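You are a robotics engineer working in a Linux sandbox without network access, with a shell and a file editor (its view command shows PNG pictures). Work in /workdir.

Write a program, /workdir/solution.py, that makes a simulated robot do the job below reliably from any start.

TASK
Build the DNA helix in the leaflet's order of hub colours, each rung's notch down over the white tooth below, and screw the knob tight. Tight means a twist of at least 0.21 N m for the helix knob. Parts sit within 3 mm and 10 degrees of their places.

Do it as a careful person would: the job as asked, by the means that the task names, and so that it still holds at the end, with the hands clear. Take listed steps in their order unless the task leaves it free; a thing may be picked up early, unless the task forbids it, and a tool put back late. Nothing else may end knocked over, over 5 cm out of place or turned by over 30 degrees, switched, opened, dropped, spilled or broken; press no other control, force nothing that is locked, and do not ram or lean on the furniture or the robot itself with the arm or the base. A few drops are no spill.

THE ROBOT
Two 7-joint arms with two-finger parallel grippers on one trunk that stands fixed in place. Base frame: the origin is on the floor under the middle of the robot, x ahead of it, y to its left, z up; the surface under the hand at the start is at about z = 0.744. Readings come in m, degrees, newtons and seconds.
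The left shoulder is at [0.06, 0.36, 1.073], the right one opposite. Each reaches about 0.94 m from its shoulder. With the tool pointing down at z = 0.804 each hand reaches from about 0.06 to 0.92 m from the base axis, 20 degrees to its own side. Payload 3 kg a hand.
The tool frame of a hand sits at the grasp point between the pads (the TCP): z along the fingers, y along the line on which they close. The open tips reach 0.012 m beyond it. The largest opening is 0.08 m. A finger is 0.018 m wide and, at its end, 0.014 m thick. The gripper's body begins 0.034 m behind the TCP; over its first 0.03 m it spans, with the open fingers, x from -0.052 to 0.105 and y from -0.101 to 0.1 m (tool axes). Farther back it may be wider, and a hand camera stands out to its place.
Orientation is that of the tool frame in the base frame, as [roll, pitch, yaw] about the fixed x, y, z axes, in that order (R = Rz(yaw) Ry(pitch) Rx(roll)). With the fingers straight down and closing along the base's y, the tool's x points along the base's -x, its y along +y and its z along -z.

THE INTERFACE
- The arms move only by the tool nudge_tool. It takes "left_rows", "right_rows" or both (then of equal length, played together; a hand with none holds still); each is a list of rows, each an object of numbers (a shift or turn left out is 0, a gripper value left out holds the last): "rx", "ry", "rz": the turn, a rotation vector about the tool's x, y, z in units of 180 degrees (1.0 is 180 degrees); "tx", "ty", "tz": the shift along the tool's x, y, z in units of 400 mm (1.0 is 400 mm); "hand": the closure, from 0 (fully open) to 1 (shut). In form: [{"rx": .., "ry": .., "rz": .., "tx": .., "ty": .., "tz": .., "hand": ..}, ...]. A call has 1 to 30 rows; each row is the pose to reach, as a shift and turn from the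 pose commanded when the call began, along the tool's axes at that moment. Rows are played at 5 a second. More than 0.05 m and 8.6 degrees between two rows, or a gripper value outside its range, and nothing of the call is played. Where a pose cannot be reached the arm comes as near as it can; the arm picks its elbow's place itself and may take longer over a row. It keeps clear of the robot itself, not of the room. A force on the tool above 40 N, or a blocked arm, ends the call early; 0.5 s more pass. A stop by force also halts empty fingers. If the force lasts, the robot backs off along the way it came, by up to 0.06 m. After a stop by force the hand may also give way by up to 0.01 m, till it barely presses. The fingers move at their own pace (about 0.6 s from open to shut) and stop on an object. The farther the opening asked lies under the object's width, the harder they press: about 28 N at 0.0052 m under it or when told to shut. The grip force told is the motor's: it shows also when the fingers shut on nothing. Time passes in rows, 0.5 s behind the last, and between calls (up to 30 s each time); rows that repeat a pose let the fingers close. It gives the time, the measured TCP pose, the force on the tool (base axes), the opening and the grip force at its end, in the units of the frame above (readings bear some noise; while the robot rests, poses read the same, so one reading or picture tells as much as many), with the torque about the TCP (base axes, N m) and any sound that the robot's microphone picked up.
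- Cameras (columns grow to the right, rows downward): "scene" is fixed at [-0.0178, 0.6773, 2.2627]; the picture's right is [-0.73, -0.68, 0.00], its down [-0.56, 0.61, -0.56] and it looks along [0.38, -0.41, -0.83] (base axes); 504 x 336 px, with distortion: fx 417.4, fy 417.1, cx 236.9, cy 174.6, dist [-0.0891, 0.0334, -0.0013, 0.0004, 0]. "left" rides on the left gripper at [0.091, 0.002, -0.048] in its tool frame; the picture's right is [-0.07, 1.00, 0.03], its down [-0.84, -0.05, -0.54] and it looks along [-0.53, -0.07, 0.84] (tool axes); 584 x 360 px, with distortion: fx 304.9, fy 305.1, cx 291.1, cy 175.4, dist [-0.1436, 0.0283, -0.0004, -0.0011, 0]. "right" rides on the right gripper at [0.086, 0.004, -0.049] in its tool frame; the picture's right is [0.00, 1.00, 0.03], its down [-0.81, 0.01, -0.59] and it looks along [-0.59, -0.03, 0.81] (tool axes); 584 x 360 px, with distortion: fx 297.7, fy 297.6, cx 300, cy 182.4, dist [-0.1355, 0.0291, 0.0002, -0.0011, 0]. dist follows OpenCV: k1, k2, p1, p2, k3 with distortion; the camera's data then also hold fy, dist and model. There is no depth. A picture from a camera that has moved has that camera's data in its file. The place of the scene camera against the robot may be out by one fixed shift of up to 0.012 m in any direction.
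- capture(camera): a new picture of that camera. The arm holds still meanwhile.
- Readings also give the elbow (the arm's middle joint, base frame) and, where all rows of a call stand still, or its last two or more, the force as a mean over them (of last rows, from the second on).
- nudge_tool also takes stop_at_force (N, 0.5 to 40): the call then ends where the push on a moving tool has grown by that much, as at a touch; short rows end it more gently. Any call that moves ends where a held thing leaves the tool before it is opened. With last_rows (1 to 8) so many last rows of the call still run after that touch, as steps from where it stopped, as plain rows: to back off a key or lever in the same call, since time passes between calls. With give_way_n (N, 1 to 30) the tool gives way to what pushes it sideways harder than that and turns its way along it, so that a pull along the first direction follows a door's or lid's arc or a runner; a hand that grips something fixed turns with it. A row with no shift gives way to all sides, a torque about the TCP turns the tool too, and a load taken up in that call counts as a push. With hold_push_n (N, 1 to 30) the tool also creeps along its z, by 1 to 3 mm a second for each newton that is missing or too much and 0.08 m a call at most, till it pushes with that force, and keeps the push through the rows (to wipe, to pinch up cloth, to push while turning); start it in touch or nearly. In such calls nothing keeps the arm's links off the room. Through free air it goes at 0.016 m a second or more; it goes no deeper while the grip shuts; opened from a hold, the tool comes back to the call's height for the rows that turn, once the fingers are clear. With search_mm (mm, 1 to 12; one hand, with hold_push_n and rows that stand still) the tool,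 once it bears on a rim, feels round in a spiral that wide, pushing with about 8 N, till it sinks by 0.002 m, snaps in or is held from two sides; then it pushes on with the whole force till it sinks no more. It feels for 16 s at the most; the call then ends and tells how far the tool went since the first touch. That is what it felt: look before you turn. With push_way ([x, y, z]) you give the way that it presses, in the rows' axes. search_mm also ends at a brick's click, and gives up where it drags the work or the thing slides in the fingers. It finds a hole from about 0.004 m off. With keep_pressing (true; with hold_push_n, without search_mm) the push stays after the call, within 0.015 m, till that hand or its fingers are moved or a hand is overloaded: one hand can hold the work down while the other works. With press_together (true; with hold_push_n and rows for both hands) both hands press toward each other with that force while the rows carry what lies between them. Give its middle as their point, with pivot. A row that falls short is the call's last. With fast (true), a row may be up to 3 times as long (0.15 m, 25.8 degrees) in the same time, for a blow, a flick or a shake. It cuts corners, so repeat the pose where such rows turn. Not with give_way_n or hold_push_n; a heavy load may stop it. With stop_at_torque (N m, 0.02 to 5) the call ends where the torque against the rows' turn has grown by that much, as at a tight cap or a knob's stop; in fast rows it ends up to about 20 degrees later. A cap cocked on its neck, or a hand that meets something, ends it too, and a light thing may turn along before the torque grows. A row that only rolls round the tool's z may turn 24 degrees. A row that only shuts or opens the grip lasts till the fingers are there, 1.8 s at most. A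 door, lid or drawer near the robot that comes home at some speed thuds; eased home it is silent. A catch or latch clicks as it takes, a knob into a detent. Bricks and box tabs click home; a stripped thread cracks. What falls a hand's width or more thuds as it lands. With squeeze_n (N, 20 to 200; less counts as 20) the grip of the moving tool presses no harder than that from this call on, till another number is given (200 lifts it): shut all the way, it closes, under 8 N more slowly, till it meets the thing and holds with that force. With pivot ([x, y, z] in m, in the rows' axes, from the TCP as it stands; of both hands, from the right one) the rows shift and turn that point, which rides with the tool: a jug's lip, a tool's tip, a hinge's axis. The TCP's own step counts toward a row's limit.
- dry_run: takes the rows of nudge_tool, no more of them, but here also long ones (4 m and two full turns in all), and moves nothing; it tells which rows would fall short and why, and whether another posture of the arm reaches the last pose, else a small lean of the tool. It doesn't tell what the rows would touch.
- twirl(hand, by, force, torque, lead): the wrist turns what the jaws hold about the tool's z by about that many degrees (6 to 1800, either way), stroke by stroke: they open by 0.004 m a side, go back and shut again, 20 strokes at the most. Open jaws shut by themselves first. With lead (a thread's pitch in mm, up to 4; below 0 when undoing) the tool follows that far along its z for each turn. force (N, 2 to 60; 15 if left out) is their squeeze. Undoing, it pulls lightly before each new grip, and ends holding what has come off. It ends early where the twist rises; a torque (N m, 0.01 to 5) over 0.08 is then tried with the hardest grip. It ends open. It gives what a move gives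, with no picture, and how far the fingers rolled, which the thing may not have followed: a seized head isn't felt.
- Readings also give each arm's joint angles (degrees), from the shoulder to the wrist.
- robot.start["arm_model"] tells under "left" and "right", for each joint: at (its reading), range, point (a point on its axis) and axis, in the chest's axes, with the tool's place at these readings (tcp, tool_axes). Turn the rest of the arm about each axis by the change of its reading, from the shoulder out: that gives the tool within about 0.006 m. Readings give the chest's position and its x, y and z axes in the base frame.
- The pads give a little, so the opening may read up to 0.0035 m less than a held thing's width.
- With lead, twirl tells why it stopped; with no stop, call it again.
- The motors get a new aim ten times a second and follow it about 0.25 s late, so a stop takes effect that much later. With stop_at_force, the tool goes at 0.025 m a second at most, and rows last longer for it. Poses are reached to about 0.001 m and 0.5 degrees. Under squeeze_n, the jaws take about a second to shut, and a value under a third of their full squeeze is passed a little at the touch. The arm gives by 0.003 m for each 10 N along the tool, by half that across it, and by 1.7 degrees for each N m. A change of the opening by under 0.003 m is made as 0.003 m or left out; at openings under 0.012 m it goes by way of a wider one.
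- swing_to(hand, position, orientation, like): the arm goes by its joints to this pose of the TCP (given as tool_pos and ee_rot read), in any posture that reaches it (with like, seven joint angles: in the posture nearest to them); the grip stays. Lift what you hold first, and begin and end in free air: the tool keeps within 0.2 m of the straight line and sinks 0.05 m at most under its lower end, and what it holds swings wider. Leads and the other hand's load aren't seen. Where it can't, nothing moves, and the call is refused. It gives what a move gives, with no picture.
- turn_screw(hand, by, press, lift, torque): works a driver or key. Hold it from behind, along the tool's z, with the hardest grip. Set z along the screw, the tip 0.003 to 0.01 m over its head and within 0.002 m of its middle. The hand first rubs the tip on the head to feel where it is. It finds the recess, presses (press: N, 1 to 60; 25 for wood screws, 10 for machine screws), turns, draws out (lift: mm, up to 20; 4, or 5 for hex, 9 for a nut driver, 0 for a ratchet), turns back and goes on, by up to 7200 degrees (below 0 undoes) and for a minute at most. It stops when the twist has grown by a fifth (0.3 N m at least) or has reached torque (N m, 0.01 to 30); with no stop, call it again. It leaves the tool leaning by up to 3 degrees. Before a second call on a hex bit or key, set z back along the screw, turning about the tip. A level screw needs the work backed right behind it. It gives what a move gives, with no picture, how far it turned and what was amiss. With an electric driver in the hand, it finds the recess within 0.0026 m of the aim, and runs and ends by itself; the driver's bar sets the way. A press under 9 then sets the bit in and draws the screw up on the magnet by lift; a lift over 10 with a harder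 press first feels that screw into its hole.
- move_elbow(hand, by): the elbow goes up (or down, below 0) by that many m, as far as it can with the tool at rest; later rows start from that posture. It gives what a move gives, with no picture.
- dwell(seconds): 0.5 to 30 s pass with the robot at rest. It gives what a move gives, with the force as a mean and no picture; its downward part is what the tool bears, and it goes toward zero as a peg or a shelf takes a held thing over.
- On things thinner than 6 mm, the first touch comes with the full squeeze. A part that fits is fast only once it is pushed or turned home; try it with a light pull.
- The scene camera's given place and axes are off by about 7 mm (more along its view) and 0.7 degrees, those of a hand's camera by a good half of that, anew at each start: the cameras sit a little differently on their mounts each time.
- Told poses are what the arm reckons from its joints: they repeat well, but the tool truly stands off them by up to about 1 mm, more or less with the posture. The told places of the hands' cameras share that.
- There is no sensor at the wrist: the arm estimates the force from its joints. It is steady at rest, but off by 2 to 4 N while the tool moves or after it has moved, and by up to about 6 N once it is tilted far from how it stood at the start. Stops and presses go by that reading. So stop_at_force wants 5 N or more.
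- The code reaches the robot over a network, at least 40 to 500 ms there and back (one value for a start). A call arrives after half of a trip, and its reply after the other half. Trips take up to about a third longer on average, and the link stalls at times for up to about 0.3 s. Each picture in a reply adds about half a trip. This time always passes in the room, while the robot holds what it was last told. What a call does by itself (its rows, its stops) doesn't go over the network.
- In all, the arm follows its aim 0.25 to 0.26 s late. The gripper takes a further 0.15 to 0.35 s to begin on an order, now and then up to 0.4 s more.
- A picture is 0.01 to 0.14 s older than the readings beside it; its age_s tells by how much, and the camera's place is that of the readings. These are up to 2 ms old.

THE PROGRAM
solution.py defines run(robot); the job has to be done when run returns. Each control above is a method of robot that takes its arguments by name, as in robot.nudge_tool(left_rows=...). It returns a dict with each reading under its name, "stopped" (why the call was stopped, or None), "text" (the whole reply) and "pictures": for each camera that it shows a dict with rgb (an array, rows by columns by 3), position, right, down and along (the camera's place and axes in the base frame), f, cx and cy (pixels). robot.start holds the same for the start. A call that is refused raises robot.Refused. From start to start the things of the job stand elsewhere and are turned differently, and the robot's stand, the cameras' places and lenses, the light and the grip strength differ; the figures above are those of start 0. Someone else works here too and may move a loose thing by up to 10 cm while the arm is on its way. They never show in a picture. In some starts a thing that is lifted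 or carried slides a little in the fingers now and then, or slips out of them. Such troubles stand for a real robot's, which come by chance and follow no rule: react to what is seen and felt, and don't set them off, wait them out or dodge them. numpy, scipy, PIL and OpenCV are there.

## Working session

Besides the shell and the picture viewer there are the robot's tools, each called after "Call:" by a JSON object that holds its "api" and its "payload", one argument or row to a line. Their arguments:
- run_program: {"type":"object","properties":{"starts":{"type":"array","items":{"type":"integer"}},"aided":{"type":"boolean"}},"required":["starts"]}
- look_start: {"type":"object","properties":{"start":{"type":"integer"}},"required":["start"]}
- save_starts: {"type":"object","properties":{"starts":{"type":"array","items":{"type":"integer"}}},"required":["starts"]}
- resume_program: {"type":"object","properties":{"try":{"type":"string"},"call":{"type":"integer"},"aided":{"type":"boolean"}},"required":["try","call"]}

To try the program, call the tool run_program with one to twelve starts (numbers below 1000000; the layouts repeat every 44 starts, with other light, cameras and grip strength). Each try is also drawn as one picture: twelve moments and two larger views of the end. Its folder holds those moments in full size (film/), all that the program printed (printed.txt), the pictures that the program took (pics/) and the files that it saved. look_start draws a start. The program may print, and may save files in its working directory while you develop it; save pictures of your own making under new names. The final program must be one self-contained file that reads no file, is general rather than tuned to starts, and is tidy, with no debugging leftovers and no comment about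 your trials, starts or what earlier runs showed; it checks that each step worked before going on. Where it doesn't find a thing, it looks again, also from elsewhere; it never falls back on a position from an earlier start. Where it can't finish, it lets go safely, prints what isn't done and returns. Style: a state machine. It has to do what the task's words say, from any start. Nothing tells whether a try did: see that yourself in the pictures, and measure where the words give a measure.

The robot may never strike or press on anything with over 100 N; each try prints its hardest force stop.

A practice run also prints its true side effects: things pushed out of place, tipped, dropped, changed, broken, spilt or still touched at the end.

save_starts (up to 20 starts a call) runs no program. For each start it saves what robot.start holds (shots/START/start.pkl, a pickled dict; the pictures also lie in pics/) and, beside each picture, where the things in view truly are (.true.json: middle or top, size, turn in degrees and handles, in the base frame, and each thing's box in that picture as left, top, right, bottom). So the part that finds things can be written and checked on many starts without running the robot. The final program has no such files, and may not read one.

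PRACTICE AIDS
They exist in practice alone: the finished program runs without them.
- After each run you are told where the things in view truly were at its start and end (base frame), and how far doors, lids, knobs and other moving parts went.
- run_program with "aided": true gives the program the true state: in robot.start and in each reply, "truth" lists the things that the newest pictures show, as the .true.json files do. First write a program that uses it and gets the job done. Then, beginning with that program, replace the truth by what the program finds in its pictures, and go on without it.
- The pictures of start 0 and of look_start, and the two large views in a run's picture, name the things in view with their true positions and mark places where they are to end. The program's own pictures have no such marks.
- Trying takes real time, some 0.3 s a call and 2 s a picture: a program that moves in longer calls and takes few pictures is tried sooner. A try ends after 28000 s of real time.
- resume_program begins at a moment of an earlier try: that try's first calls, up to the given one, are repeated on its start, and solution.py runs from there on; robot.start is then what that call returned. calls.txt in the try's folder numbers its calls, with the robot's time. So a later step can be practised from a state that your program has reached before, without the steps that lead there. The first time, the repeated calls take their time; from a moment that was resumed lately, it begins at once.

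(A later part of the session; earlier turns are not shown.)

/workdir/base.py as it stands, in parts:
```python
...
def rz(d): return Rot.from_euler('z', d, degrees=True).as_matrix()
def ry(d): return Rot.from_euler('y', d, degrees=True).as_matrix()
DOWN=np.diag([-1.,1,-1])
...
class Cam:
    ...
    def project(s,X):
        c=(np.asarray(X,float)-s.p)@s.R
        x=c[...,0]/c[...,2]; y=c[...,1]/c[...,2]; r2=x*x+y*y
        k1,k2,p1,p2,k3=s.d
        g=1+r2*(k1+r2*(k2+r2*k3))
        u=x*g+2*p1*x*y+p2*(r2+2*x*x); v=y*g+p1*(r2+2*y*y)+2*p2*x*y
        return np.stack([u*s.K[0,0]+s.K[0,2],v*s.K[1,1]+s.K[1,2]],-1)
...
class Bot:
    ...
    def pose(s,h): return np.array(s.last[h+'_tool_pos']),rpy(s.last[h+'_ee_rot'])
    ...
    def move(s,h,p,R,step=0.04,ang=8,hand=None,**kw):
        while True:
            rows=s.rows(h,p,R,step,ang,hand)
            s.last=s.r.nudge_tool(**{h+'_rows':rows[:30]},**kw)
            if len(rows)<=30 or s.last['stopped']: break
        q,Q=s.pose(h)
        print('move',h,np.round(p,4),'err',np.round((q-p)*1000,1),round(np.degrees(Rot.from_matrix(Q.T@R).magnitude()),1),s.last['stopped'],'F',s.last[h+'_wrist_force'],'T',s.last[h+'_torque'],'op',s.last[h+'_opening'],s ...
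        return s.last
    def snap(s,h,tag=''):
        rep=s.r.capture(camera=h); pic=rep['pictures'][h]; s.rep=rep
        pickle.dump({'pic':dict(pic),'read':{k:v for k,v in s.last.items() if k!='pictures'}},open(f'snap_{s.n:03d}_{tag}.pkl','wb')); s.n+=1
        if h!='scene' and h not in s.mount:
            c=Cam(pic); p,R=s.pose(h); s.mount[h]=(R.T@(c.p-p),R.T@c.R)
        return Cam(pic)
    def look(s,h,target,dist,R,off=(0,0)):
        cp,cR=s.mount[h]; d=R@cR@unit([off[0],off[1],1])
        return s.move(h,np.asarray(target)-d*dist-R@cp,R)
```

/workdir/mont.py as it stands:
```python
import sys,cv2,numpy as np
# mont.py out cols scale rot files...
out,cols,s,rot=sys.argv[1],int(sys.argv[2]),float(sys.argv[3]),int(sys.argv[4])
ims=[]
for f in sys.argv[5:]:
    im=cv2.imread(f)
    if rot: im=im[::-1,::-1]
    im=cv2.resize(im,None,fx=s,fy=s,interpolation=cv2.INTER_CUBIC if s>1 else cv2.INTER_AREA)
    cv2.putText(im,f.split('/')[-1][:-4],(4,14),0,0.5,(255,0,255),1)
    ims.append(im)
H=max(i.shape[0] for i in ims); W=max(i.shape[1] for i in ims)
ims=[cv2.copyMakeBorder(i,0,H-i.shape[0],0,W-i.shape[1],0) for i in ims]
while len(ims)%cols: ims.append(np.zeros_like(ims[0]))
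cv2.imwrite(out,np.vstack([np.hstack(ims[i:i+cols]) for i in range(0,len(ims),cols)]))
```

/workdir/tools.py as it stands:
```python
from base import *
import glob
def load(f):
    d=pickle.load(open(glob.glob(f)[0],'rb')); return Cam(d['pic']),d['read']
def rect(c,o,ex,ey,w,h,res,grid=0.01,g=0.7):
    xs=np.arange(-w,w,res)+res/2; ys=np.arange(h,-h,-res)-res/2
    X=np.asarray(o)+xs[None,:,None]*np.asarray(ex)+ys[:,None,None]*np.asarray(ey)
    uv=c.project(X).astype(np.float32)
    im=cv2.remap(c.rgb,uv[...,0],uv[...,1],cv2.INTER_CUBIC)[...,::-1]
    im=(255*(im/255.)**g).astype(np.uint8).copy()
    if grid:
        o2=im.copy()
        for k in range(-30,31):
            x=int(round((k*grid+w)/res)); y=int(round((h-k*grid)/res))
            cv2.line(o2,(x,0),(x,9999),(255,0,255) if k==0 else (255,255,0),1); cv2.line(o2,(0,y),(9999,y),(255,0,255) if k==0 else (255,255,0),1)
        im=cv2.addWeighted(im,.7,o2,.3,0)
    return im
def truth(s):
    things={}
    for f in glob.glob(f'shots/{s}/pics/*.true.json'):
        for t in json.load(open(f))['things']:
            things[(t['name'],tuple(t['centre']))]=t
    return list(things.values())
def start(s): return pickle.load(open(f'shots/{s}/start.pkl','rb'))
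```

View /workdir/tmp/a.png

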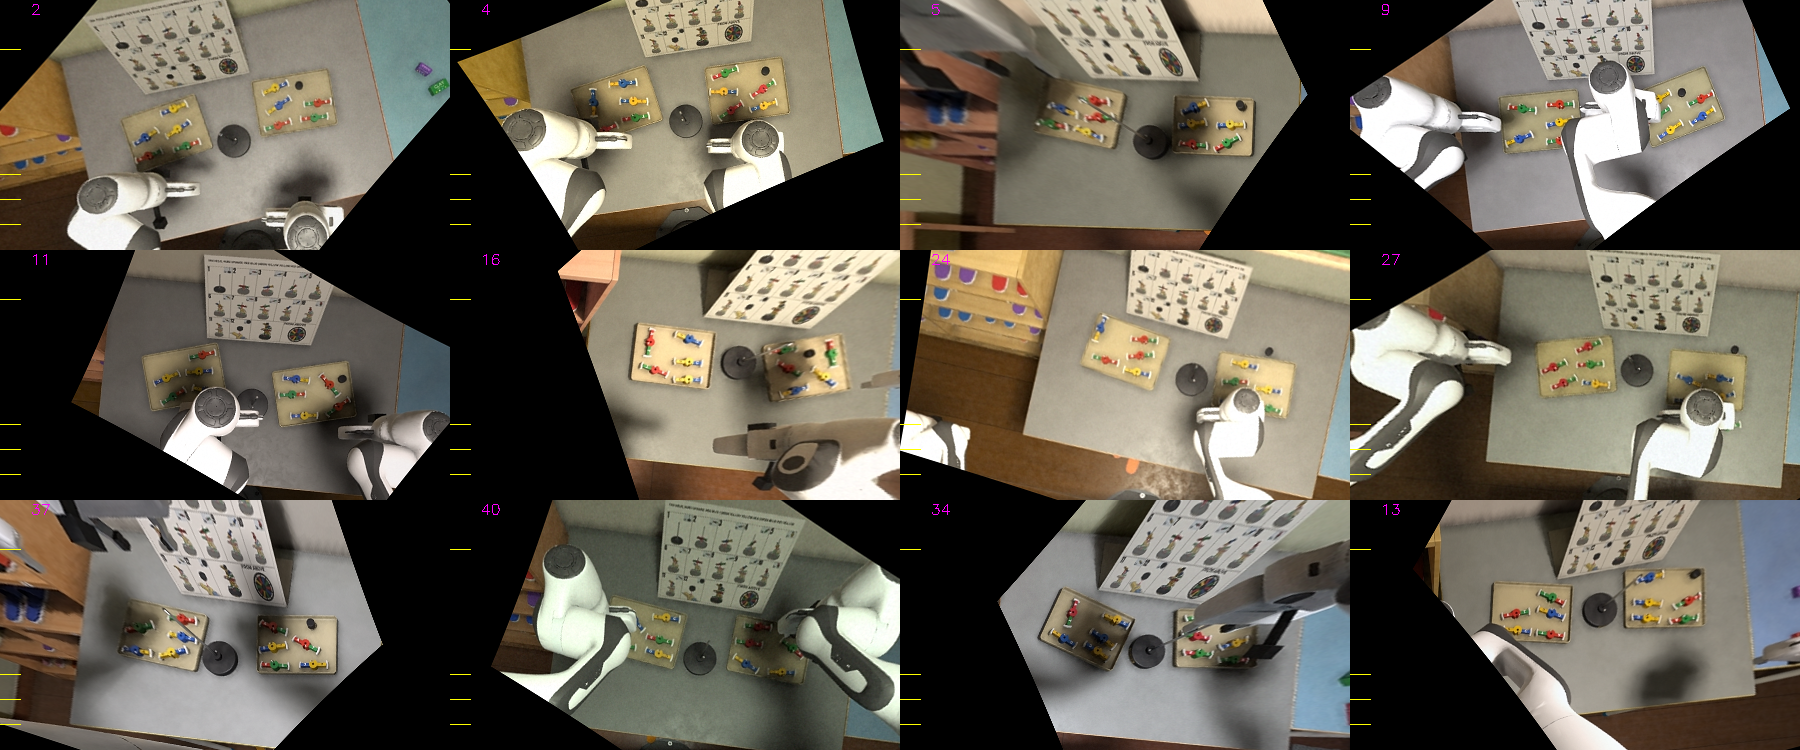

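```bash
cd /workdir; cat >> base.py <<'E'
def rx(d): return Rot.from_euler('x', d, degrees=True).as_matrix()
def tool(yaw,tilt=0,roll=0): return rz(yaw)@ry(-tilt)@rx(roll)@DOWN
def wrap(a): return (a+180)%360-180
def dirv(a): return np.array([np.cos(np.radians(a)),np.sin(np.radians(a)),0])
def fine(b,h,p,R,n=2):
    for i in range(n):
        rows=b.rows(h,p,R); rows=rows+[rows[-1]]*1
        b.last=b.r.nudge_tool(**{h+'_rows':rows}); q,Q=b.pose(h)
        print('  fine',np.round((q-p)*1000,1),np.round(np.degrees(Rot.from_matrix(Q@R.T).as_rotvec()),1))
def grip(b,h,v,**kw):
    b.last=b.r.nudge_tool(**{h+'_rows':[{'hand':v}]},**kw); print('grip',h,v,b.last[h+'_opening'],b.last[h+'_grasp_force'],b.last[h+'_wrist_force'],b.last['clock'],b.last['stopped'])
def near(b,p,name='helix rung'):
    T=[t for t in b.last['truth'] if t['name']==name]
    if not T: return None
    t=min(T,key=lambda t:np.linalg.norm(np.array(t['centre'])-p)); print('   truth',t['centre'],t['yaw'],t['tilt'],t['foot_top_z']); return t
E
cat > e1.py <<'E'
def run(robot):
    b=Bot(robot)
    S=np.array([0.72,-0.011,0.744]); z0=S[2]; up=np.array([0,0,1.])
    ST=np.array([0.54,-0.01,z0])
    for k,(c,yaw) in enumerate((([0.679,0.334],64),([0.78,0.148],84))):
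        h='left'
        c=np.array([*c,z0+0.004])
        fy=179+36*k   # final yaw
        ty=wrap(fy-180)  # tool yaw at the stand
        py=wrap(yaw-180)
        b.move(h,c+up*0.25,tool(py/2),hand=0.35)
        b.move(h,c+up*0.06,tool(py)); fine(b,h,c+up*0.06,tool(py))
        b.move(h,c+up*0.0145,tool(py),step=0.015); fine(b,h,c+up*0.0145,tool(py))
        grip(b,h,1.0); b.snap(h,'hubgrip')
        b.move(h,c+up*0.06,tool(py),step=0.02); near(b,c)
        b.move(h,[0.52,0.15,z0+0.065],tool(py/2))
        b.move(h,ST+up*0.06,tool(0))
        b.move(h,ST+up*0.02,tool(0),step=0.02)
        b.move(h,ST+up*0.015,tool(0),step=0.002); near(b,ST)
        grip(b,h,0.35)
        b.move(h,ST+up*0.06,tool(0)); b.snap(h,'staged'); b.last['truth']=b.rep['truth']; t=near(b,ST)
        c=np.array([*t['centre'][:2],z0]); y=wrap(t['yaw']-180); R=tool(y,25)
        g=c-dirv(y)*0.036+up*0.016
        b.move(h,g-R[:,2]*0.04,R,hand=0.65); fine(b,h,g-R[:,2]*0.04,R)
        b.move(h,g,R,step=0.01); fine(b,h,g,R)
        b.look('right',c+up*0.02,0.2,tool(90,15)); b.snap('right','side')
        grip(b,h,1.0); b.snap(h,'armgrip'); b.snap('right','side')
        b.move(h,g+up*0.03,R,step=0.01); near(b,c); b.snap('right','side'); b.snap(h,'armgrip')
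        b.move('right',[0.6,-0.25,1.0],tool(60,0))
        b.move(h,g+up*0.21,R); near(b,c)
        R=tool(ty,25); G=S-dirv(ty)*0.036+up*0.016
        b.move(h,G+up*0.196,R); fine(b,h,G+up*0.196,R); near(b,S+up*0.2)
        b.look('right',S+up*0.19,0.2,tool(80+k*20,15)); b.snap('right','over'); b.snap(h,'over')
        b.move(h,G+up*0.186,R,step=0.001); near(b,S+up*0.2); near(b,S,'helix stand')
        b.move(h,G+up*0.17,R,step=0.002); near(b,S+up*0.2); near(b,S,'helix stand');b.snap('right','on')
        b.move('right',[0.6,-0.25,1.0],tool(60,0))
        b.move(h,G+up*(0.036+0.015*k),R,step=0.008,stop_at_force=8); near(b,S); near(b,S,'helix stand')
        b.move(h,G+up*(0.025+0.015*k),R,step=0.001,stop_at_force=6); near(b,S); near(b,S,'helix stand')
        grip(b,h,0.7)
        b.move(h,b.pose(h)[0]-R[:,2]*0.06,R,step=0.02); b.snap(h,'placed'); b.last['truth']=b.rep['truth']; near(b,S+up*(0.03+0.015*k)); near(b,S,'helix stand')
        b.move(h,b.pose(h)[0]+up*0.18,R)
E
cat base.py e1.py > solution.py; cat > lp.sh <<'E'
#!/bin/bash
# newest run folder
ls -d /workdir/runs/* | tail -${1:-1} | head -1
E
chmod +x lp.sh
```

```text
(no output)
```

Call:
{"api": "run_program", "payload": {
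  "starts": [0],
  "aided": true
}}

```text
start 0: the program ran to its end; ended at 137 s after 100 calls; force stops 3, the hardest at 52 N; side effects: none; picture: runs/008_start0/film.png
truly, at the start (base frame, m): helix stand middle [0.72, -0.011, 0.839], turned 179.0 degrees; helix rung middle [0.759, 0.31, 0.757], turned -127.0 degrees; helix rung middle [0.78, 0.148, 0.757], turned 84.0 degrees; helix rung middle [0.723, -0.219, 0.757], turned 80.0 degrees; helix rung middle [0.668, -0.359, 0.757], turned -102.0 degrees; helix rung middle [0.764, -0.374, 0.757], turned 166.0 degrees; helix rung middle [0.646, -0.232, 0.757], turned -88.0 degrees; helix rung middle [0.716, 0.156, 0.757], turned 96.0 degrees; helix rung middle [0.797, -0.214, 0.757], turned -73.0 degrees; helix rung middle [0.679, 0.334, 0.757], turned 64.0 degrees; helix rung middle [0.65, 0.173, 0.757], turned -78.0 degrees; helix knob middle [0.855, -0.217, 0.754], turned 174.0 degrees; left rung tray middle [0.735, 0.228, 0.752], turned -105.0 degrees; right rung tray middle [0.73, -0.286, 0.752], turned -83.0 degrees
truly, at the end (base frame, m): helix stand middle [0.72, -0.011, 0.839], turned 179.0 degrees; helix rung middle [0.767, 0.303, 0.757], turned -128.0 degrees; helix rung middle [0.72, -0.011, 0.782], turned -143.0 degrees; helix rung middle [0.723, -0.219, 0.757], turned 80.0 degrees; helix rung middle [0.668, -0.359, 0.757], turned -102.0 degrees; helix rung middle [0.764, -0.374, 0.757], turned 166.0 degrees; helix rung middle [0.646, -0.232, 0.757], turned -88.0 degrees; helix rung middle [0.721, 0.15, 0.757], turned 95.0 degrees; helix rung middle [0.797, -0.214, 0.757], turned -73.0 degrees; helix rung middle [0.696, 0.011, 0.77], turned -148.0 degrees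; helix rung middle [0.656, 0.169, 0.757], turned -79.0 degrees; helix knob middle [0.855, -0.217, 0.754], turned 174.0 degrees; right rung tray middle [0.73, -0.286, 0.752], turned -83.0 degrees; helix leaflet middle [0.996, -0.044, 0.876], turned -92.0 degrees; left rung tray middle [0.742, 0.222, 0.752], turned -106.0 degrees

   truth [0.547, -0.009, 0.777] 179.0 1 [0.767, 0.788]
move right [ 0.6  -0.25  1.  ] err [-1.9 -0.5 -1.9] 0.6 None F [-2.8, 0.8, -0.1] T [-0.08, -0.21, 0.03] op 0.08 0.1
move left [ 0.512 -0.009  0.97 ] err [-0.5  0.2  0.1] 0.1 None F [0.2, -0.8, -0.7] T [0.1, 0.05, 0.01] op 0.0114 28.3
   truth [0.698, 0.009, 0.771] -149.0 161 [0.752, 0.79]
move left [ 0.6905 -0.0316  0.956 ] err [ 0.5 -0.3  0.2] 0.4 None F [0.8, -0.9, -0.9] T [-0.06, -0.07, -0.04] op 0.0114 27.7
  fine [-0.4  0.2  0.6] [0.1 0.1 0. ]
  fine [ 0.3 -0.4 -0.5] [0.1 0.1 0. ]
   truth [0.721, -0.012, 0.949] -145.0 0 [0.939, 0.959]
move right [ 0.729  -0.0697  1.0355] err [ -94.8 -129.8  -28.5] 30.7 None F [-2.9, -0.5, 0.7] T [0.05, -0.37, 0.23] op 0.08 0.1
move left [ 0.6905 -0.0316  0.946 ] err [-0.4 -0.2  0.2] 0.1 None F [-0.3, -1.8, -2.0] T [0.1, -0.26, -0.05] op 0.0114 27.4
   truth [0.72, -0.011, 0.94] -145.0 0 [0.93, 0.949]
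   truth [0.72, -0.011, 0.839] 179.0 0 [0.744, 0.935]
move left [ 0.6905 -0.0316  0.93  ] err [-0.5 -0.1  1.6] 0.5 None F [0.6, -1.7, -1.3] T [0.12, 0.11, 0.03] op 0.0114 27.5
   truth [0.72, -0.011, 0.926] -145.0 1 [0.915, 0.937]
   truth [0.72, -0.011, 0.839] 179.0 0 [0.744, 0.935]
move right [ 0.6  -0.25  1.  ] err [-0.7  0.9 -0.5] 0.3 None F [-1.9, 0.5, 1.7] T [-0.02, -0.29, 0.22] op 0.08 0.1
move left [ 0.6905 -0.0316  0.811 ] err [-0.3 -0.2 75.3] 0.2 stopped in row 7 (left hand): the force on the tool changed by as much as was asked; the commanded pose now lies on the row's line, as far along as the tool got F [-1.0, 0.3, -2.4] T [-0.18, -0.14, -0.09] op 0.0114 27.6
   truth [0.698, 0.009, 0.771] -148.0 161 [0.752, 0.79]
   truth [0.72, -0.011, 0.839] 179.0 0 [0.744, 0.935]
move left [ 0.6905 -0.0316  0.8   ] err [-0.3 -0.1  9.7] 0.5 stopped in row 19 (left hand): the force on the tool changed by as much as was asked; the commanded pose now lies on the row's line, as far along as the tool got F [-1.0, 0.0, -0.9] T [-0.27, -0.13, -0.02] op 0.0114 27.8
   truth [0.698, 0.009, 0.771] -148.0 161 [0.752, 0.79]
   truth [0.72, -0.011, 0.839] 179.0 0 [0.744, 0.935]
grip left 0.7 0.0244 0.2 [-0.6, -0.1, -0.7] 133.4 None
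move left [ 0.6695 -0.0463  0.8642] err [ 0.4 -0.2 -0.1] 0.3 None F [0.2, -1.1, -1.2] T [0.19, -0.12, -0.11] op 0.0244 0.0
   truth [0.72, -0.011, 0.782] -143.0 4 [0.77, 0.794]
   truth [0.72, -0.011, 0.839] 179.0 0 [0.744, 0.935]
move left [ 0.6699 -0.0465  1.0441] err [ 1.4 -0.3  0.7] 0.4 None F [0.0, -1.5, -1.0] T [-0.13, -0.19, 0.07] op 0.0244 0.0
```

```bash
cd /workdir; D=$(./lp.sh); head -75 $D/printed.txt | sed 's/ T \[[^]]*\]//' | cut -c1-150; python3 mont.py tmp/a.png 4 0.8 1 $(ls $D/pics/*.png | grep -v /000_ | head -12)
```

```text
move left [0.679 0.334 0.998] err [-0.2  0.2  0.2] 0.2 None F [0.4, -2.9, 0.5] op 0.052 0.0
move left [0.679 0.334 0.808] err [ 0.1  0.9 -0.6] 0.2 None F [-0.1, -1.2, -1.6] op 0.052 0.1
  fine [-0.8 -0.2  0.6] [0.2 0.1 0.1]
  fine [ 0.8 -0.3 -0.3] [-0.2 -0.2  0.1]
move left [0.679  0.334  0.7625] err [0.4 0.2 9.1] 0.4 None F [-3.3, 0.0, 20.6] op 0.0526 2.1
  fine [ 1.3 -0.2  8.7] [0.4 0.7 0.1]
  fine [ 2.3 -0.5  8.6] [0.6 1.3 0.1]
grip left 1.0 0.0302 28.1 [-2.2, -1.0, 2.9] 11.5 None
move left [0.679 0.334 0.808] err [-0.8 -0.3 -1.4] 0.5 None F [0.5, -0.7, -0.4] op 0.0302 28.1
   truth [0.678, 0.331, 0.793] 73.0 1 [0.782, 0.803]
move left [0.52  0.15  0.809] err [-0.4  1.3  0.8] 0.6 None F [0.7, -0.1, -0.6] op 0.0302 28.3
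move left [ 0.54  -0.01   0.804] err [ 0.7 -0.6  0.2] 0.7 None F [0.3, 1.3, 0.1] op 0.0302 27.8
move left [ 0.54  -0.01   0.764] err [ 0.9 -1.   2.8] 0.3 None F [-1.8, 1.3, 6.1] op 0.0305 28.0
move left [ 0.54  -0.01   0.759] err [ 0.9 -0.9  7.7] 0.2 None F [-3.7, 0.5, 17.9] op 0.0305 28.1
   truth [0.543, -0.011, 0.753] -171.0 0 [0.744, 0.763]
grip left 0.35 0.0515 0.1 [-0.3, -0.1, -1.4] 21.2 None
move left [ 0.54  -0.01   0.804] err [ -1.6   2.8 -10.4] 0.6 None F [-0.6, -0.7, -1.8] op 0.0515 0.0
   truth [0.542, -0.012, 0.753] -171.0 0 [0.744, 0.763]
move left [ 0.4897 -0.0203  0.7963] err [-0.2 -1.   0.6] 0.5 None F [-0.4, -0.9, 0.1] op 0.0275 0.2
  fine [ 0.7 -0.  -0.3] [0.4 0.2 0.2]
  fine [-0.2  0.3 -0.1] [ 0.  -0.2 -0.3]
move left [ 0.5064 -0.0176  0.76  ] err [0.3 0.1 0.5] 0.1 None F [-0.6, -0.4, -0.8] op 0.0275 0.2
  fine [-0.2  0.  -0.3] [-0.   0.1  0.1]
  fine [-0.2  0.  -0.3] [-0.   0.1  0.1]
move right [ 0.5407 -0.0714  0.8655] err [  3.6 -19.9  26.2] 10.4 None F [-0.3, -0.8, 0.1] op 0.08 0.1
grip left 1.0 0.0114 27.8 [-0.1, -0.2, -0.8] 33.5 None
move left [ 0.5064 -0.0176  0.79  ] err [ -0.3   0.  -30.3] 0.1 None F [-0.1, -0.1, -0.9] op 0.0114 27.2
   truth [0.543, -0.012, 0.753] -170.0 0 [0.744, 0.763]
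move right [ 0.6  -0.25  1.  ] err [ 1.3  1.2 -0.2] 0.3 None F [-2.7, -0.2, 1.3] op 0.08 0.1
move left [ 0.5064 -0.0176  0.97  ] err [-1.4  0.8 -0.1] 0.4 None F [-0.2, 0.1, -1.7] op 0.0114 27.7
   truth [0.656, 0.169, 0.757] -79.0 0 [0.748, 0.767]
move left [ 0.684  -0.0104  0.956 ] err [ 0.1 -1.2  0.2] 0.5 None F [0.3, -1.5, -0.9] op 0.0114 27.8
  fine [0.7 0.3 0.1] [ 0.3 -0.   0. ]
  fine [-0.5  0.2  0.3] [ 0.3 -0.   0. ]
   truth [0.72, -0.011, 0.95] 179.0 0 [0.94, 0.96]
move right [ 0.7084 -0.0692  1.0355] err [-15.3 -33.   -6.5] 3.7 stopped in row 6 (right hand): the force on the tool passed its limit at 41 N (the re
move left [ 0.684  -0.0104  0.946 ] err [ 8.4 13.3  4.8] 3.9 None F [16.4, 18.4, 4.5] op 0.0114 28.1
   truth [0.729, 0.003, 0.943] -178.0 3 [0.932, 0.955]
   truth [0.72, -0.011, 0.839] 179.0 0 [0.744, 0.935]
move left [ 0.684  -0.0104  0.93  ] err [ 7.5  9.7 18.2] 4.1 stopped in row 9 (left hand): the force on the tool passed its limit at 42 N (the reading
   truth [0.728, 0.0, 0.945] -178.0 7 [0.929, 0.961]
   truth [0.72, -0.011, 0.839] 179.0 0 [0.744, 0.935]
move right [ 0.6  -0.25  1.  ] err [-1.9  1.2 -0.1] 1.0 None F [-1.8, -0.3, 0.6] op 0.08 0.1
move left [ 0.684  -0.0104  0.796 ] err [  8.4  11.2 151. ] 3.7 stopped in row 2 (left hand): the force on the tool changed by as much as was asked; t
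   truth [0.721, 0.15, 0.757] 95.0 0 [0.748, 0.767]
   truth [0.72, -0.011, 0.839] 179.0 0 [0.744, 0.935]
move left [ 0.684  -0.0104  0.785 ] err [  8.2  11.2 161.9] 3.7 stopped in row 6 (left hand): the force on the tool changed by as much as was asked; t
   truth [0.721, 0.15, 0.757] 95.0 0 [0.748, 0.767]
   truth [0.72, -0.011, 0.839] 179.0 0 [0.744, 0.935]
grip left 0.7 0.0244 0.1 [0.0, -1.0, 0.5] 58.5 None
move left [0.6668 0.0012 1.0013] err [ 0.7  0.2 -0.5] 0.3 None F [0.4, -0.6, -0.4] op 0.0244 0.0
   truth [0.698, 0.009, 0.771] -149.0 161 [0.752, 0.79]
   truth [0.72, -0.011, 0.839] 179.0 0 [0.744, 0.935]
move left [0.6675 0.0014 1.1808] err [-1.7 -0.2  0.8] 0.5 None F [-0.9, -1.7, -2.2] op 0.0244 0.2
move left [0.78  0.148 0.998] err [-0.3 -0.1 -0.2] 0.4 None F [0.8, -0.5, -0.6] op 0.0524 0.0
move left [0.78  0.148 0.808] err [ 0.8  0.2 -0.6] 0.5 None F [2.2, -1.4, -1.1] op 0.0524 0.0
  fine [-0.3  0.2 -0.1] [-0.2  0.1 -0. ]
  fine [ 0.7 -0.2  0. ] [ 0.2 -0.3 -0. ]
move left [0.78   0.148  0.7625] err [0.5 0.4 0.8] 0.2 None F [0.7, -0.7, -0.9] op 0.0524 0.2
  fine [-1.1 -0.3 -0.8] [ 0.2 -0.2 -0. ]
  fine [0.2 0.7 0.6] [-0.2  0.1 -0. ]
grip left 1.0 0.0305 27.8 [0.4, -0.3, -1.4] 72.8 None
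move left [0.78  0.148 0.808] err [ 0.1 -0.6 -0.2] 0.4 None F [0.2, -1.8, -3.6] op 0.0305 27.8
   truth [0.78, 0.14, 0.802] 84.0 1 [0.792, 0.812]
move left [0.52  0.15  0.809] err [-0.6  0.  -0.8] 0.3 None F [-0.1, -0.3, -2.2] op 0.0305 28.6
move left [ 0.54  -0.01   0.804] err [ 0.6 -0.5  0.8] 0.6 None F [0.0, -0.7, -2.3] op 0.0305 27.6
move left [ 0.54  -0.01   0.764] err [-0.8 -0.1 -0.4] 0.5 None F [0.6, -1.7, -1.7] op 0.0305 27.6
move left [ 0.54  -0.01   0.759] err [ 0.2  0.1 -0.1] 0.2 None F [0.5, -1.9, -1.7] op 0.0305 28.1
   truth [0.547, -0.01, 0.753] -180.0 0 [0.744, 0.763]
grip left 0.35 0.0515 0.1 [0.3, -2.4, -2.1] 81.6 None
move left [ 0.54  -0.01   0.804] err [-0.2 -0.4 -1.2] 0.3 None F [-0.8, -1.2, -1.3] op 0.0515 0.1
   truth [0.548, -0.009, 0.753] -180.0 0 [0.744, 0.763]
move left [ 0.4951 -0.009   0.7963] err [ 0.  -0.1  1.1] 0.2 None F [-0.1, -1.1, 0.3] op 0.0275 0.1
  fine [-0.1  0.  -0.5] [0.3 0.3 0.1]
  fine [-0.1 -0.1  0.5] [-0.1 -0.1 -0.4]
```

View /workdir/tmp/a.png

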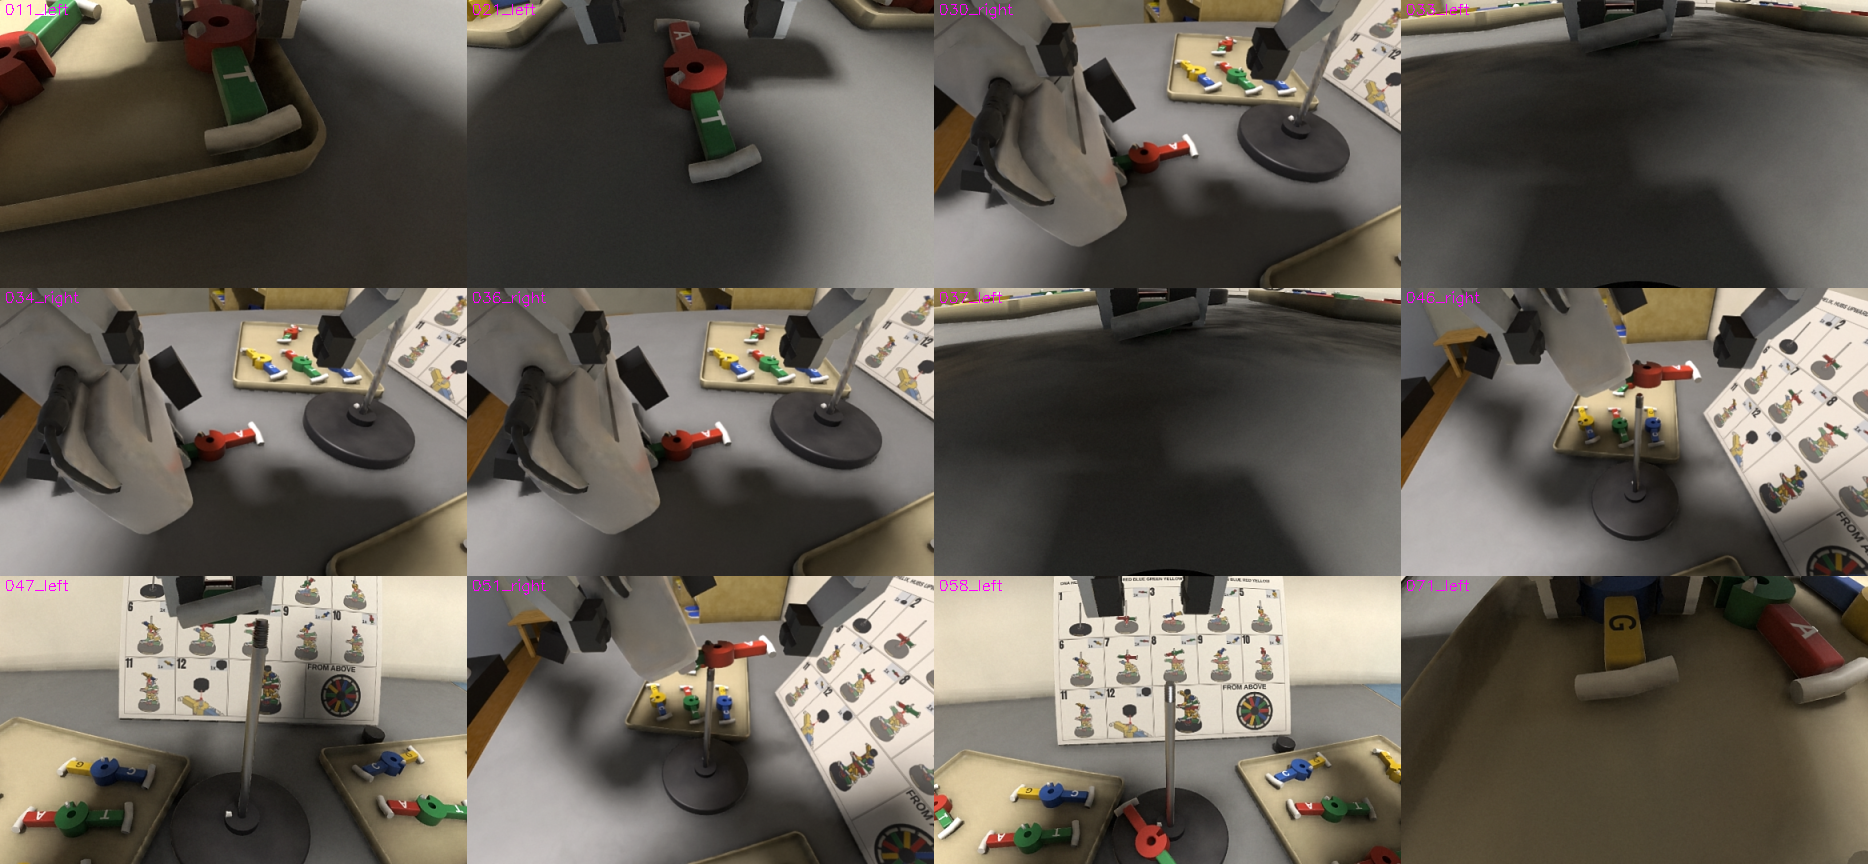

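```bash
cd /workdir; python3 - <<'E'
from tools import *
pts=[];tr=[];cl=[]
for s in range(44):
    d=start(s); T=truth(s)
    trays=[t for t in T if 'tray' in t['name']]
    for t in T:
        if t['name']=='helix rung':
            for y in trays:
                q=rz(-y['yaw'])@(np.array(t['centre'])-y['centre'])
                if abs(q[0])<.155 and abs(q[1])<.1125:
                    a=t['yaw']-y['yaw']; m=[]
                    for r in (-.032,0,.032):
                        p=q+dirv(a)*r; m.append(min(.155-abs(p[0]),.1125-abs(p[1])))
                    cl.append([m[1],max(m[0],m[2]),min(m[0],m[2])])
    for h in ('left','right'):
        c=Cam(d['pictures'][h]); im=c.rgb.astype(np.float32)+2
        ch=im/im.sum(2,keepdims=True); g=np.median(ch.reshape(-1,3),0); im=cv2.GaussianBlur(im/g/3,(0,0),0.8); ch=im/im.sum(2,keepdims=True)
        for t in json.load(open(f'shots/{s}/pics/000_{h}.true.json'))['things']:
            if t['name']=='helix rung':
                p=np.array(t['centre'])+[0,0,.005]+dirv(t['yaw']+110)*0.008; u,v=c.project(p).round().astype(int)
                if 5<u<579 and 5<v<260: pts.append([*ch[v,u],im[v,u].mean()])
            if 'tray' in t['name']:
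                p=np.array(t['centre'])-[0,0,.004]; u,v=c.project(p).round().astype(int)
                if 5<u<579 and 5<v<260: tr.append([*ch[v,u],im[v,u].mean()])
cl=np.array(cl); print(np.percentile(cl,[0,1,5,20,50],axis=0).round(4))
im=np.full((700,700,3),255,np.uint8)
def xy(p): return (int(350+(p[0]-p[1])/2**.5*700),int(350-(p[0]+p[1]-2*p[2])/6**.5*700))
for r in (.1,.2,.3): cv2.circle(im,(350,350),int(r*700),(200,200,200))
for p in pts: cv2.circle(im,xy(p),3,tuple(float(min(255,x*p[3]*3)) for x in p[2::-1]),-1)
for p in tr: cv2.drawMarker(im,xy(p),(255,0,255),0,6)
cv2.imwrite('tmp/a.png',im)
E
```

```text
[[0.022  0.022  0.022 ]
 [0.0273 0.0291 0.0234]
 [0.0301 0.0316 0.0268]
 [0.0365 0.0399 0.0302]
 [0.0512 0.0559 0.0373]]
```

View /workdir/tmp/a.png

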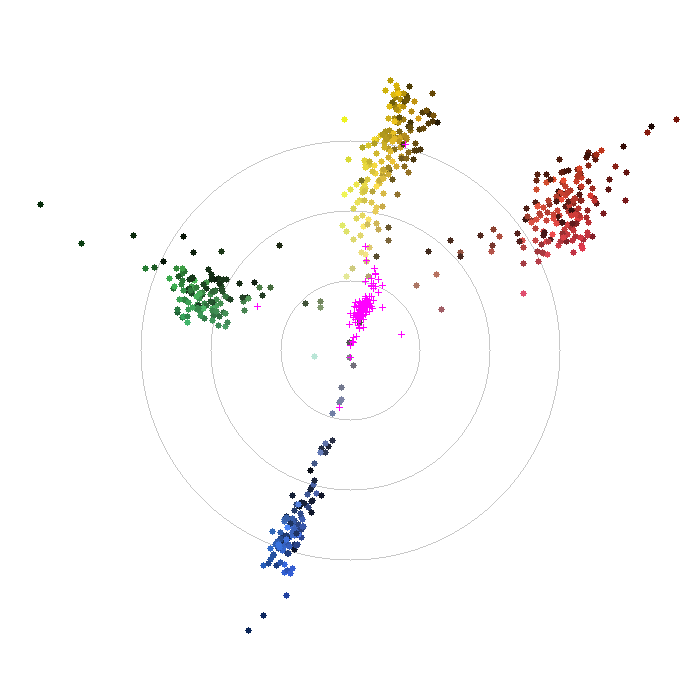

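```bash
cd /workdir; cat > e1.py <<'E'
def run(robot):
    b=Bot(robot); h='right'; up=np.array([0,0,1.])
    cmd=[b.pose(h)]
    def go(p,R,step=0.04,rep=0,**kw):
        p0,R0=cmd[0]; keep=b.pose; b.pose=lambda h:(p0,R0); rows=b.rows(h,p,R,step); b.pose=keep
        b.last=robot.nudge_tool(**{h+'_rows':rows+rows[-1:]*rep},**kw); cmd[0]=(np.array(p),R); show(p,R,'go')
    def show(p,R,t):
        q,Q=b.pose(h); print(t,b.last['clock'],np.round((q-p)*1000,1),np.round(np.degrees(Rot.from_matrix(Q@R.T).as_rotvec()),1),b.last[h+'_wrist_force'],b.last[h+'_torque'],(b.last['stopped'] or '')[:60])
    for p,R in (([0.65,-0.2,0.95],tool(30,25)),([0.6,-0.1,1.0],tool(-30,25))):
        p=np.array(p); go(p,R)
        for i in range(3): b.last=robot.dwell(seconds=0.5); show(p,R,'dwell')
        for d in ([.0003,0,0],[.0003,0,0],[-.0006,0,0],[0,.0005,0],[0,-.001,0],[0,0,-.005]):
            p=p+d; go(p,R,rep=2)
    K=np.array([0.855,-0.217,0.744]); R=tool(0,8)
    go([0.75,-0.22,0.95],R); grip(b,h,0.4); go(K+up*0.07,R); go(K+up*0.017,R,0.01,2); grip(b,h,1.0)
    go(K+up*0.06,R,0.02); near(b,K,'helix knob'); 
    P=np.array([0.52,-0.1,0.744]); go(P+[0.3,-0.1,0.07],R); go(P+[0,-0.1,0.07],R); go(P+up*0.07,R)
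    b.look('left',P+up*0.07,0.2,tool(-90,45)); b.snap('left','knob'); b.move('left',[0.5,0.3,1.0],tool(0))
    go(P+up*0.025,R,0.02); go(P+up*0.0175,R,0.002,2); grip(b,h,0.4); near(b,K,'helix knob')
    t=near(b,K,'helix knob'); P[:2]=t['centre'][:2]
    R=tool(0); go(P+up*0.05,R); b.snap(h,'knob'); go(P+up*0.018,R,0.01,2); grip(b,h,1.0)
    go(P+up*0.225,R); S=np.array([0.72,-0.011,0.744]); go(S+up*0.215,R,rep=3); b.snap(h,'knobover'); b.last['truth']=b.rep['truth']; near(b,K,'helix knob')
    go(S+up*0.203,R,0.001,stop_at_force=5); near(b,K,'helix knob'); near(b,K,'helix stand')
    for i in range(3):
        b.last=robot.twirl(hand=h,by=720,lead=1.5,force=15,torque=0.3); print(b.last['text'][:60], [ (k,v) for k,v in b.last.items() if k not in robot.start and k!='truth'], b.last['stopped'],b.pose(h)[0],b.last['text'].split('chest axes')[-1]); near(b,K,'helix knob'); near(b,K,'helix stand')
    print(b.last['text'])
E
cat base.py e1.py > solution.py
```

```text
(no output)
```

Call:
{"api": "run_program", "payload": {
  "starts": [0],
  "aided": true
}}

```text
start 0: the program ran to its end; ended at 217 s after 46 calls; force stops 0; side effects: none; picture: runs/009_start0/film.png
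truly, at the start (base frame, m): helix stand middle [0.72, -0.011, 0.839], turned 179.0 degrees; helix rung middle [0.759, 0.31, 0.757], turned -127.0 degrees; helix rung middle [0.78, 0.148, 0.757], turned 84.0 degrees; helix rung middle [0.723, -0.219, 0.757], turned 80.0 degrees; helix rung middle [0.668, -0.359, 0.757], turned -102.0 degrees; helix rung middle [0.764, -0.374, 0.757], turned 166.0 degrees; helix rung middle [0.646, -0.232, 0.757], turned -88.0 degrees; helix rung middle [0.716, 0.156, 0.757], turned 96.0 degrees; helix rung middle [0.797, -0.214, 0.757], turned -73.0 degrees; helix rung middle [0.679, 0.334, 0.757], turned 64.0 degrees; helix rung middle [0.65, 0.173, 0.757], turned -78.0 degrees; helix knob middle [0.855, -0.217, 0.754], turned 174.0 degrees; left rung tray middle [0.735, 0.228, 0.752], turned -105.0 degrees; right rung tray middle [0.73, -0.286, 0.752], turned -83.0 degrees
truly, at the end (base frame, m): helix stand middle [0.72, -0.011, 0.839], turned 179.0 degrees; helix rung middle [0.759, 0.31, 0.757], turned -127.0 degrees; helix rung middle [0.78, 0.148, 0.757], turned 84.0 degrees; helix rung middle [0.723, -0.219, 0.757], turned 80.0 degrees; helix rung middle [0.668, -0.359, 0.757], turned -102.0 degrees; helix rung middle [0.764, -0.374, 0.757], turned 166.0 degrees; helix rung middle [0.646, -0.232, 0.757], turned -88.0 degrees; helix rung middle [0.716, 0.156, 0.757], turned 96.0 degrees; helix rung middle [0.797, -0.214, 0.757], turned -73.0 degrees; helix rung middle [0.679, 0.334, 0.757], turned 64.0 degrees; helix rung middle [0.65, 0.173, 0.757], turned -78.0 degrees; helix knob middle [0.72, -0.011, 0.93], turned 170.0 degrees; helix leaflet middle [0.996, -0.044, 0.876], turned -92.0 degrees; left rung tray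 middle [0.735, 0.228, 0.752], turned -105.0 degrees; right rung tray middle [0.73, -0.286, 0.752], turned -83.0 degrees
ht 1.0 0.0311 27.9 [-1.6, -0.6, 0.8] 54.0 None
go 55.8 [-0.9 -0.4 -0.1] [ 0.  -0.1 -0. ] [-2.2, -1.7, -0.9] [0.23, -0.22, 0.21] 
go 58.2 [-0.7  0.1 -0.4] [ 0.  -0.1 -0. ] [-2.3, 0.0, -0.3] [-0.07, -0.4, 0.16] 
   truth [0.72, -0.011, 0.951] 173.0 0 [0.94, 0.961]
go 61.3 [-0.3  0.  -0.7] [ 0.  -0.1 -0. ] [-0.8, 0.2, 0.4] [-0.02, -0.1, 0.19] 
   truth [0.72, -0.011, 0.938] 173.0 0 [0.928, 0.949]
   truth [0.72, -0.011, 0.839] 179.0 0 [0.744, 0.935]
clock: 112.5
left_tool_pos: [0.4979, 0.3003, 0.9995]
left_ee [('left_mean force', [2.2, -1.87, 0.29]), ('right_mean force', [-1.66, -1.16, 1.27]), ('fingers rolled', 720.0), ('strokes', 5)] None [ 0.7196 -0.0106  0.9437] : [[1.0, 0.0, 0.0], [0.0, 1.0, 0.0], [0.0, 0.0, 1.0]]
fingers rolled: 720.0
strokes: 5
   truth [0.72, -0.011, 0.935] 173.0 0 [0.925, 0.946]
   truth [0.72, -0.011, 0.839] 179.0 0 [0.744, 0.935]
clock: 164.8
left_tool_pos: [0.4979, 0.3003, 0.9995]
left_ee [('left_mean force', [2.1, -2.05, 0.03]), ('right_mean force', [-2.47, -2.07, 0.45]), ('fingers rolled', 720.0), ('strokes', 5)] None [ 0.7193 -0.0104  0.9413] : [[1.0, 0.0, 0.0], [0.0, 1.0, 0.0], [0.0, 0.0, 1.0]]
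fingers rolled: 720.0
strokes: 5
   truth [0.72, -0.011, 0.933] 172.0 0 [0.922, 0.943]
   truth [0.72, -0.011, 0.839] 179.0 0 [0.744, 0.935]
clock: 216.8
left_tool_pos: [0.4979, 0.3003, 0.9995]
left_ee [('left_mean force', [1.58, -1.07, 0.45]), ('right_mean force', [-1.57, -0.99, -0.25]), ('fingers rolled', 720.0), ('strokes', 5)] None [ 0.7198 -0.0103  0.9386] : [[1.0, 0.0, 0.0], [0.0, 1.0, 0.0], [0.0, 0.0, 1.0]]
fingers rolled: 720.0
strokes: 5
   truth [0.72, -0.011, 0.93] 170.0 0 [0.92, 0.941]
   truth [0.72, -0.011, 0.839] 179.0 0 [0.744, 0.935]
clock: 216.8
left_tool_pos: [0.4979, 0.3003, 0.9995]
left_ee_rot: [179.9, 0.2, -179.6]
left_wrist_force: [1.6, -1.1, 0.4]
left_mean force: [1.58, -1.07, 0.45]
left_torque: [0.01, 0.07, -0.14]
left_opening: 0.08
left_grasp_force: 0.0
left_joint angles: [-2.5, -12.8, 10.2, 144.2, 2.8, 48.3, 6.1]
left_elbow: [0.0699, 0.346, 1.399]
right_tool_pos: [0.7198, -0.0103, 0.9386]
right_ee_rot: [-179.1, -0.6, 179.2]
right_wrist_force: [-1.4, -1.0, -0.2]
right_mean force: [-1.57, -0.99, -0.25]
right_torque: [0.09, -0.32, 0.04]
right_opening: 0.0482
right_grasp_force: 0.0
right_joint angles: [26.3, 44.6, 2.5, 71.3, -2.5, 65.2, 30.0]
right_elbow: [0.3101, -0.2321, 1.2402]
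chest position: [0.0, -0.0003, 1.073]
chest axes: [[1.0, 0.0, 0.0], [0.0, 1.0, 0.0], [0.0, 0.0, 1.0]]
fingers rolled: 720.0
strokes: 5
```

```bash
cd /workdir; D=$(./lp.sh); head -52 $D/printed.txt | cut -c1-500; python3 mont.py tmp/a.png 3 1 1 $(ls $D/pics/*.png | grep -v /000_ | head -12)
```

```text
go 1.6 [ 0.2 -0.2  0.5] [-0.2  0.1  0.1] [-0.8, -1.6, 0.7] [0.15, -0.06, 0.01] 
dwell 2.7 [ 0.1  0.1 -0.2] [-0.1  0.  -0. ] [-1.0, -1.6, 1.2] [0.13, -0.03, 0.03] 
dwell 3.8 [ 0.1  0.1 -0.2] [-0.1  0.  -0. ] [-1.0, -1.6, 1.2] [0.13, -0.03, 0.03] 
dwell 4.8 [ 0.1  0.1 -0.2] [-0.1  0.  -0. ] [-1.0, -1.7, 1.2] [0.14, -0.03, 0.04] 
go 6.0 [-0.2  0.1 -0.1] [-0.1  0.  -0. ] [-1.0, -1.6, 1.1] [0.14, -0.04, 0.02] 
go 7.2 [-0.5  0.1 -0.2] [-0.1  0.  -0. ] [-1.0, -1.6, 1.2] [0.13, -0.03, 0.03] 
go 8.4 [ 0.1  0.1 -0.2] [-0.1  0.  -0. ] [-1.0, -1.6, 1.1] [0.13, -0.03, 0.03] 
go 9.6 [-0.6  0.3  0. ] [-0.1  0.  -0. ] [-0.3, -1.5, 0.5] [0.12, -0.06, 0.01] 
go 11.0 [ 0.3  0.5 -0.3] [-0.1  0.  -0. ] [0.1, -1.2, 0.5] [0.08, -0.02, 0.01] 
go 12.2 [0.2 0.4 0. ] [-0.1  0.  -0. ] [-1.0, 0.5, 0.0] [-0.02, -0.17, 0.11] 
go 14.3 [-0.1  0.1 -0.1] [-0.2 -0.3 -0.1] [-1.3, -2.0, -0.9] [0.33, -0.61, 0.29] 
dwell 15.4 [-0.1  0.1 -0.3] [-0.1 -0.3  0.1] [-1.1, -2.2, -0.6] [0.38, -0.6, 0.29] 
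dwell 16.5 [-0.1  0.1 -0.3] [-0.1 -0.3  0.1] [-1.1, -2.2, -0.5] [0.38, -0.6, 0.29] 
dwell 17.6 [-0.1  0.1 -0.3] [-0.1 -0.3  0.1] [-1.1, -2.2, -0.6] [0.37, -0.6, 0.29] 
go 18.8 [-0.4  0.1 -0.3] [-0.1 -0.3  0.1] [-1.1, -2.2, -0.5] [0.36, -0.59, 0.29] 
go 20.0 [-0.7  0.1 -0.3] [-0.1 -0.3  0.1] [-1.1, -2.2, -0.5] [0.38, -0.6, 0.3] 
go 21.2 [-0.1  0.1 -0.3] [-0.1 -0.3  0.1] [-1.1, -2.2, -0.6] [0.37, -0.59, 0.29] 
go 22.4 [-0.2 -0.4 -0.3] [-0.1 -0.3  0.1] [-1.1, -2.2, -0.6] [0.36, -0.6, 0.29] 
go 23.6 [-0.1  0.6 -0.3] [-0.1 -0.3  0.1] [-1.1, -2.2, -0.5] [0.36, -0.59, 0.29] 
go 24.7 [-0.5  0.  -0.4] [-0.1 -0.3  0.1] [-0.3, 0.0, 1.1] [0.13, -0.43, 0.21] 
go 26.3 [0.  0.  0.7] [0.2 0.3 0.2] [-1.0, 1.9, -0.5] [-0.06, -0.19, -0.12] 
grip right 0.4 0.048 0.0 [-1.0, 0.3, -0.7] 27.5 None
go 29.3 [-0.9  0.3 -0.2] [ 0.  -0.   0.1] [-1.2, -2.0, -0.8] [0.12, -0.16, 0.13] 
go 31.5 [-0.1  0.  -0.7] [ 0.  -0.1  0.1] [-1.8, -1.5, 1.8] [0.14, -0.31, 0.15] 
grip right 1.0 0.0312 28.2 [-1.9, -1.4, 1.8] 33.2 None
go 34.4 [ 0.  -0.3 -0.2] [ 0.  -0.1  0.1] [-1.7, -1.7, 0.2] [0.15, -0.41, 0.12] 
   truth [0.855, -0.217, 0.797] 174.0 0 [0.787, 0.808]
go 35.5 [-0.5 -0.3 -0. ] [ 0.  -0.1  0.1] [-1.9, -1.9, -0.5] [0.18, -0.41, 0.01] 
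go 37.7 [-1.1  0.  -0.6] [ 0.  -0.1  0.1] [-1.3, -1.6, -0.5] [0.33, -0.25, 0.12] 
go 38.9 [-0.9 -0.1 -0.3] [ 0.  -0.1  0.1] [-0.1, -1.5, 1.1] [0.11, -0.2, 0.23] 
move left [ 0.5314 -0.0027  0.8871] err [-1.  -0.4  0.6] 0.5 None F [-3.1, 0.9, -0.9] T [-0.08, -0.09, 0.02] op 0.08 0.0
move left [0.5 0.3 1. ] err [-2.1  0.7 -0.3] 0.7 None F [1.5, -0.2, 0.3] T [0.0, 0.05, -0.01] op 0.08 0.1
go 46.6 [ 0.3 -0.5 -0.4] [ 0.  -0.1  0.1] [-2.1, -0.2, 0.5] [-0.01, -0.31, 0.05] 
go 48.4 [-0.5 -0.2  0.2] [ 0.  -0.1  0.1] [-1.9, 0.3, -0.9] [-0.06, -0.39, 0.04] 
grip right 0.4 0.0482 0.1 [-1.9, 0.2, -0.6] 49.6 None
   truth [0.52, -0.1, 0.754] 174.0 0 [0.744, 0.765]
   truth [0.52, -0.1, 0.754] 174.0 0 [0.744, 0.765]
go 50.4 [-0.3 -1.   0.1] [ 0.  -0.1 -0. ] [-1.9, -0.7, -0.3] [0.1, -0.35, 0.04] 
go 52.3 [-0.3 -0.5  0.2] [ 0.  -0.1 -0. ] [-1.6, -0.6, 0.9] [0.02, -0.09, 0.12] 
grip right 1.0 0.0311 27.9 [-1.6, -0.6, 0.8] 54.0 None
go 55.8 [-0.9 -0.4 -0.1] [ 0.  -0.1 -0. ] [-2.2, -1.7, -0.9] [0.23, -0.22, 0.21] 
go 58.2 [-0.7  0.1 -0.4] [ 0.  -0.1 -0. ] [-2.3, 0.0, -0.3] [-0.07, -0.4, 0.16] 
   truth [0.72, -0.011, 0.951] 173.0 0 [0.94, 0.961]
go 61.3 [-0.3  0.  -0.7] [ 0.  -0.1 -0. ] [-0.8, 0.2, 0.4] [-0.02, -0.1, 0.19] 
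   truth [0.72, -0.011, 0.938] 173.0 0 [0.928, 0.949]
   truth [0.72, -0.011, 0.839] 179.0 0 [0.744, 0.935]
clock: 112.5
left_tool_pos: [0.4979, 0.3003, 0.9995]
left_ee [('left_mean force', [2.2, -1.87, 0.29]), ('right_mean force', [-1.66, -1.16, 1.27]), ('fingers rolled', 720.0), ('strokes', 5)] None [ 0.7196 -0.0106  0.9437] : [[1.0, 0.0, 0.0], [0.0, 1.0, 0.0], [0.0, 0.0, 1.0]]
fingers rolled: 720.0
strokes: 5
   truth [0.72, -0.011, 0.935] 173.0 0 [0.925, 0.946]
```

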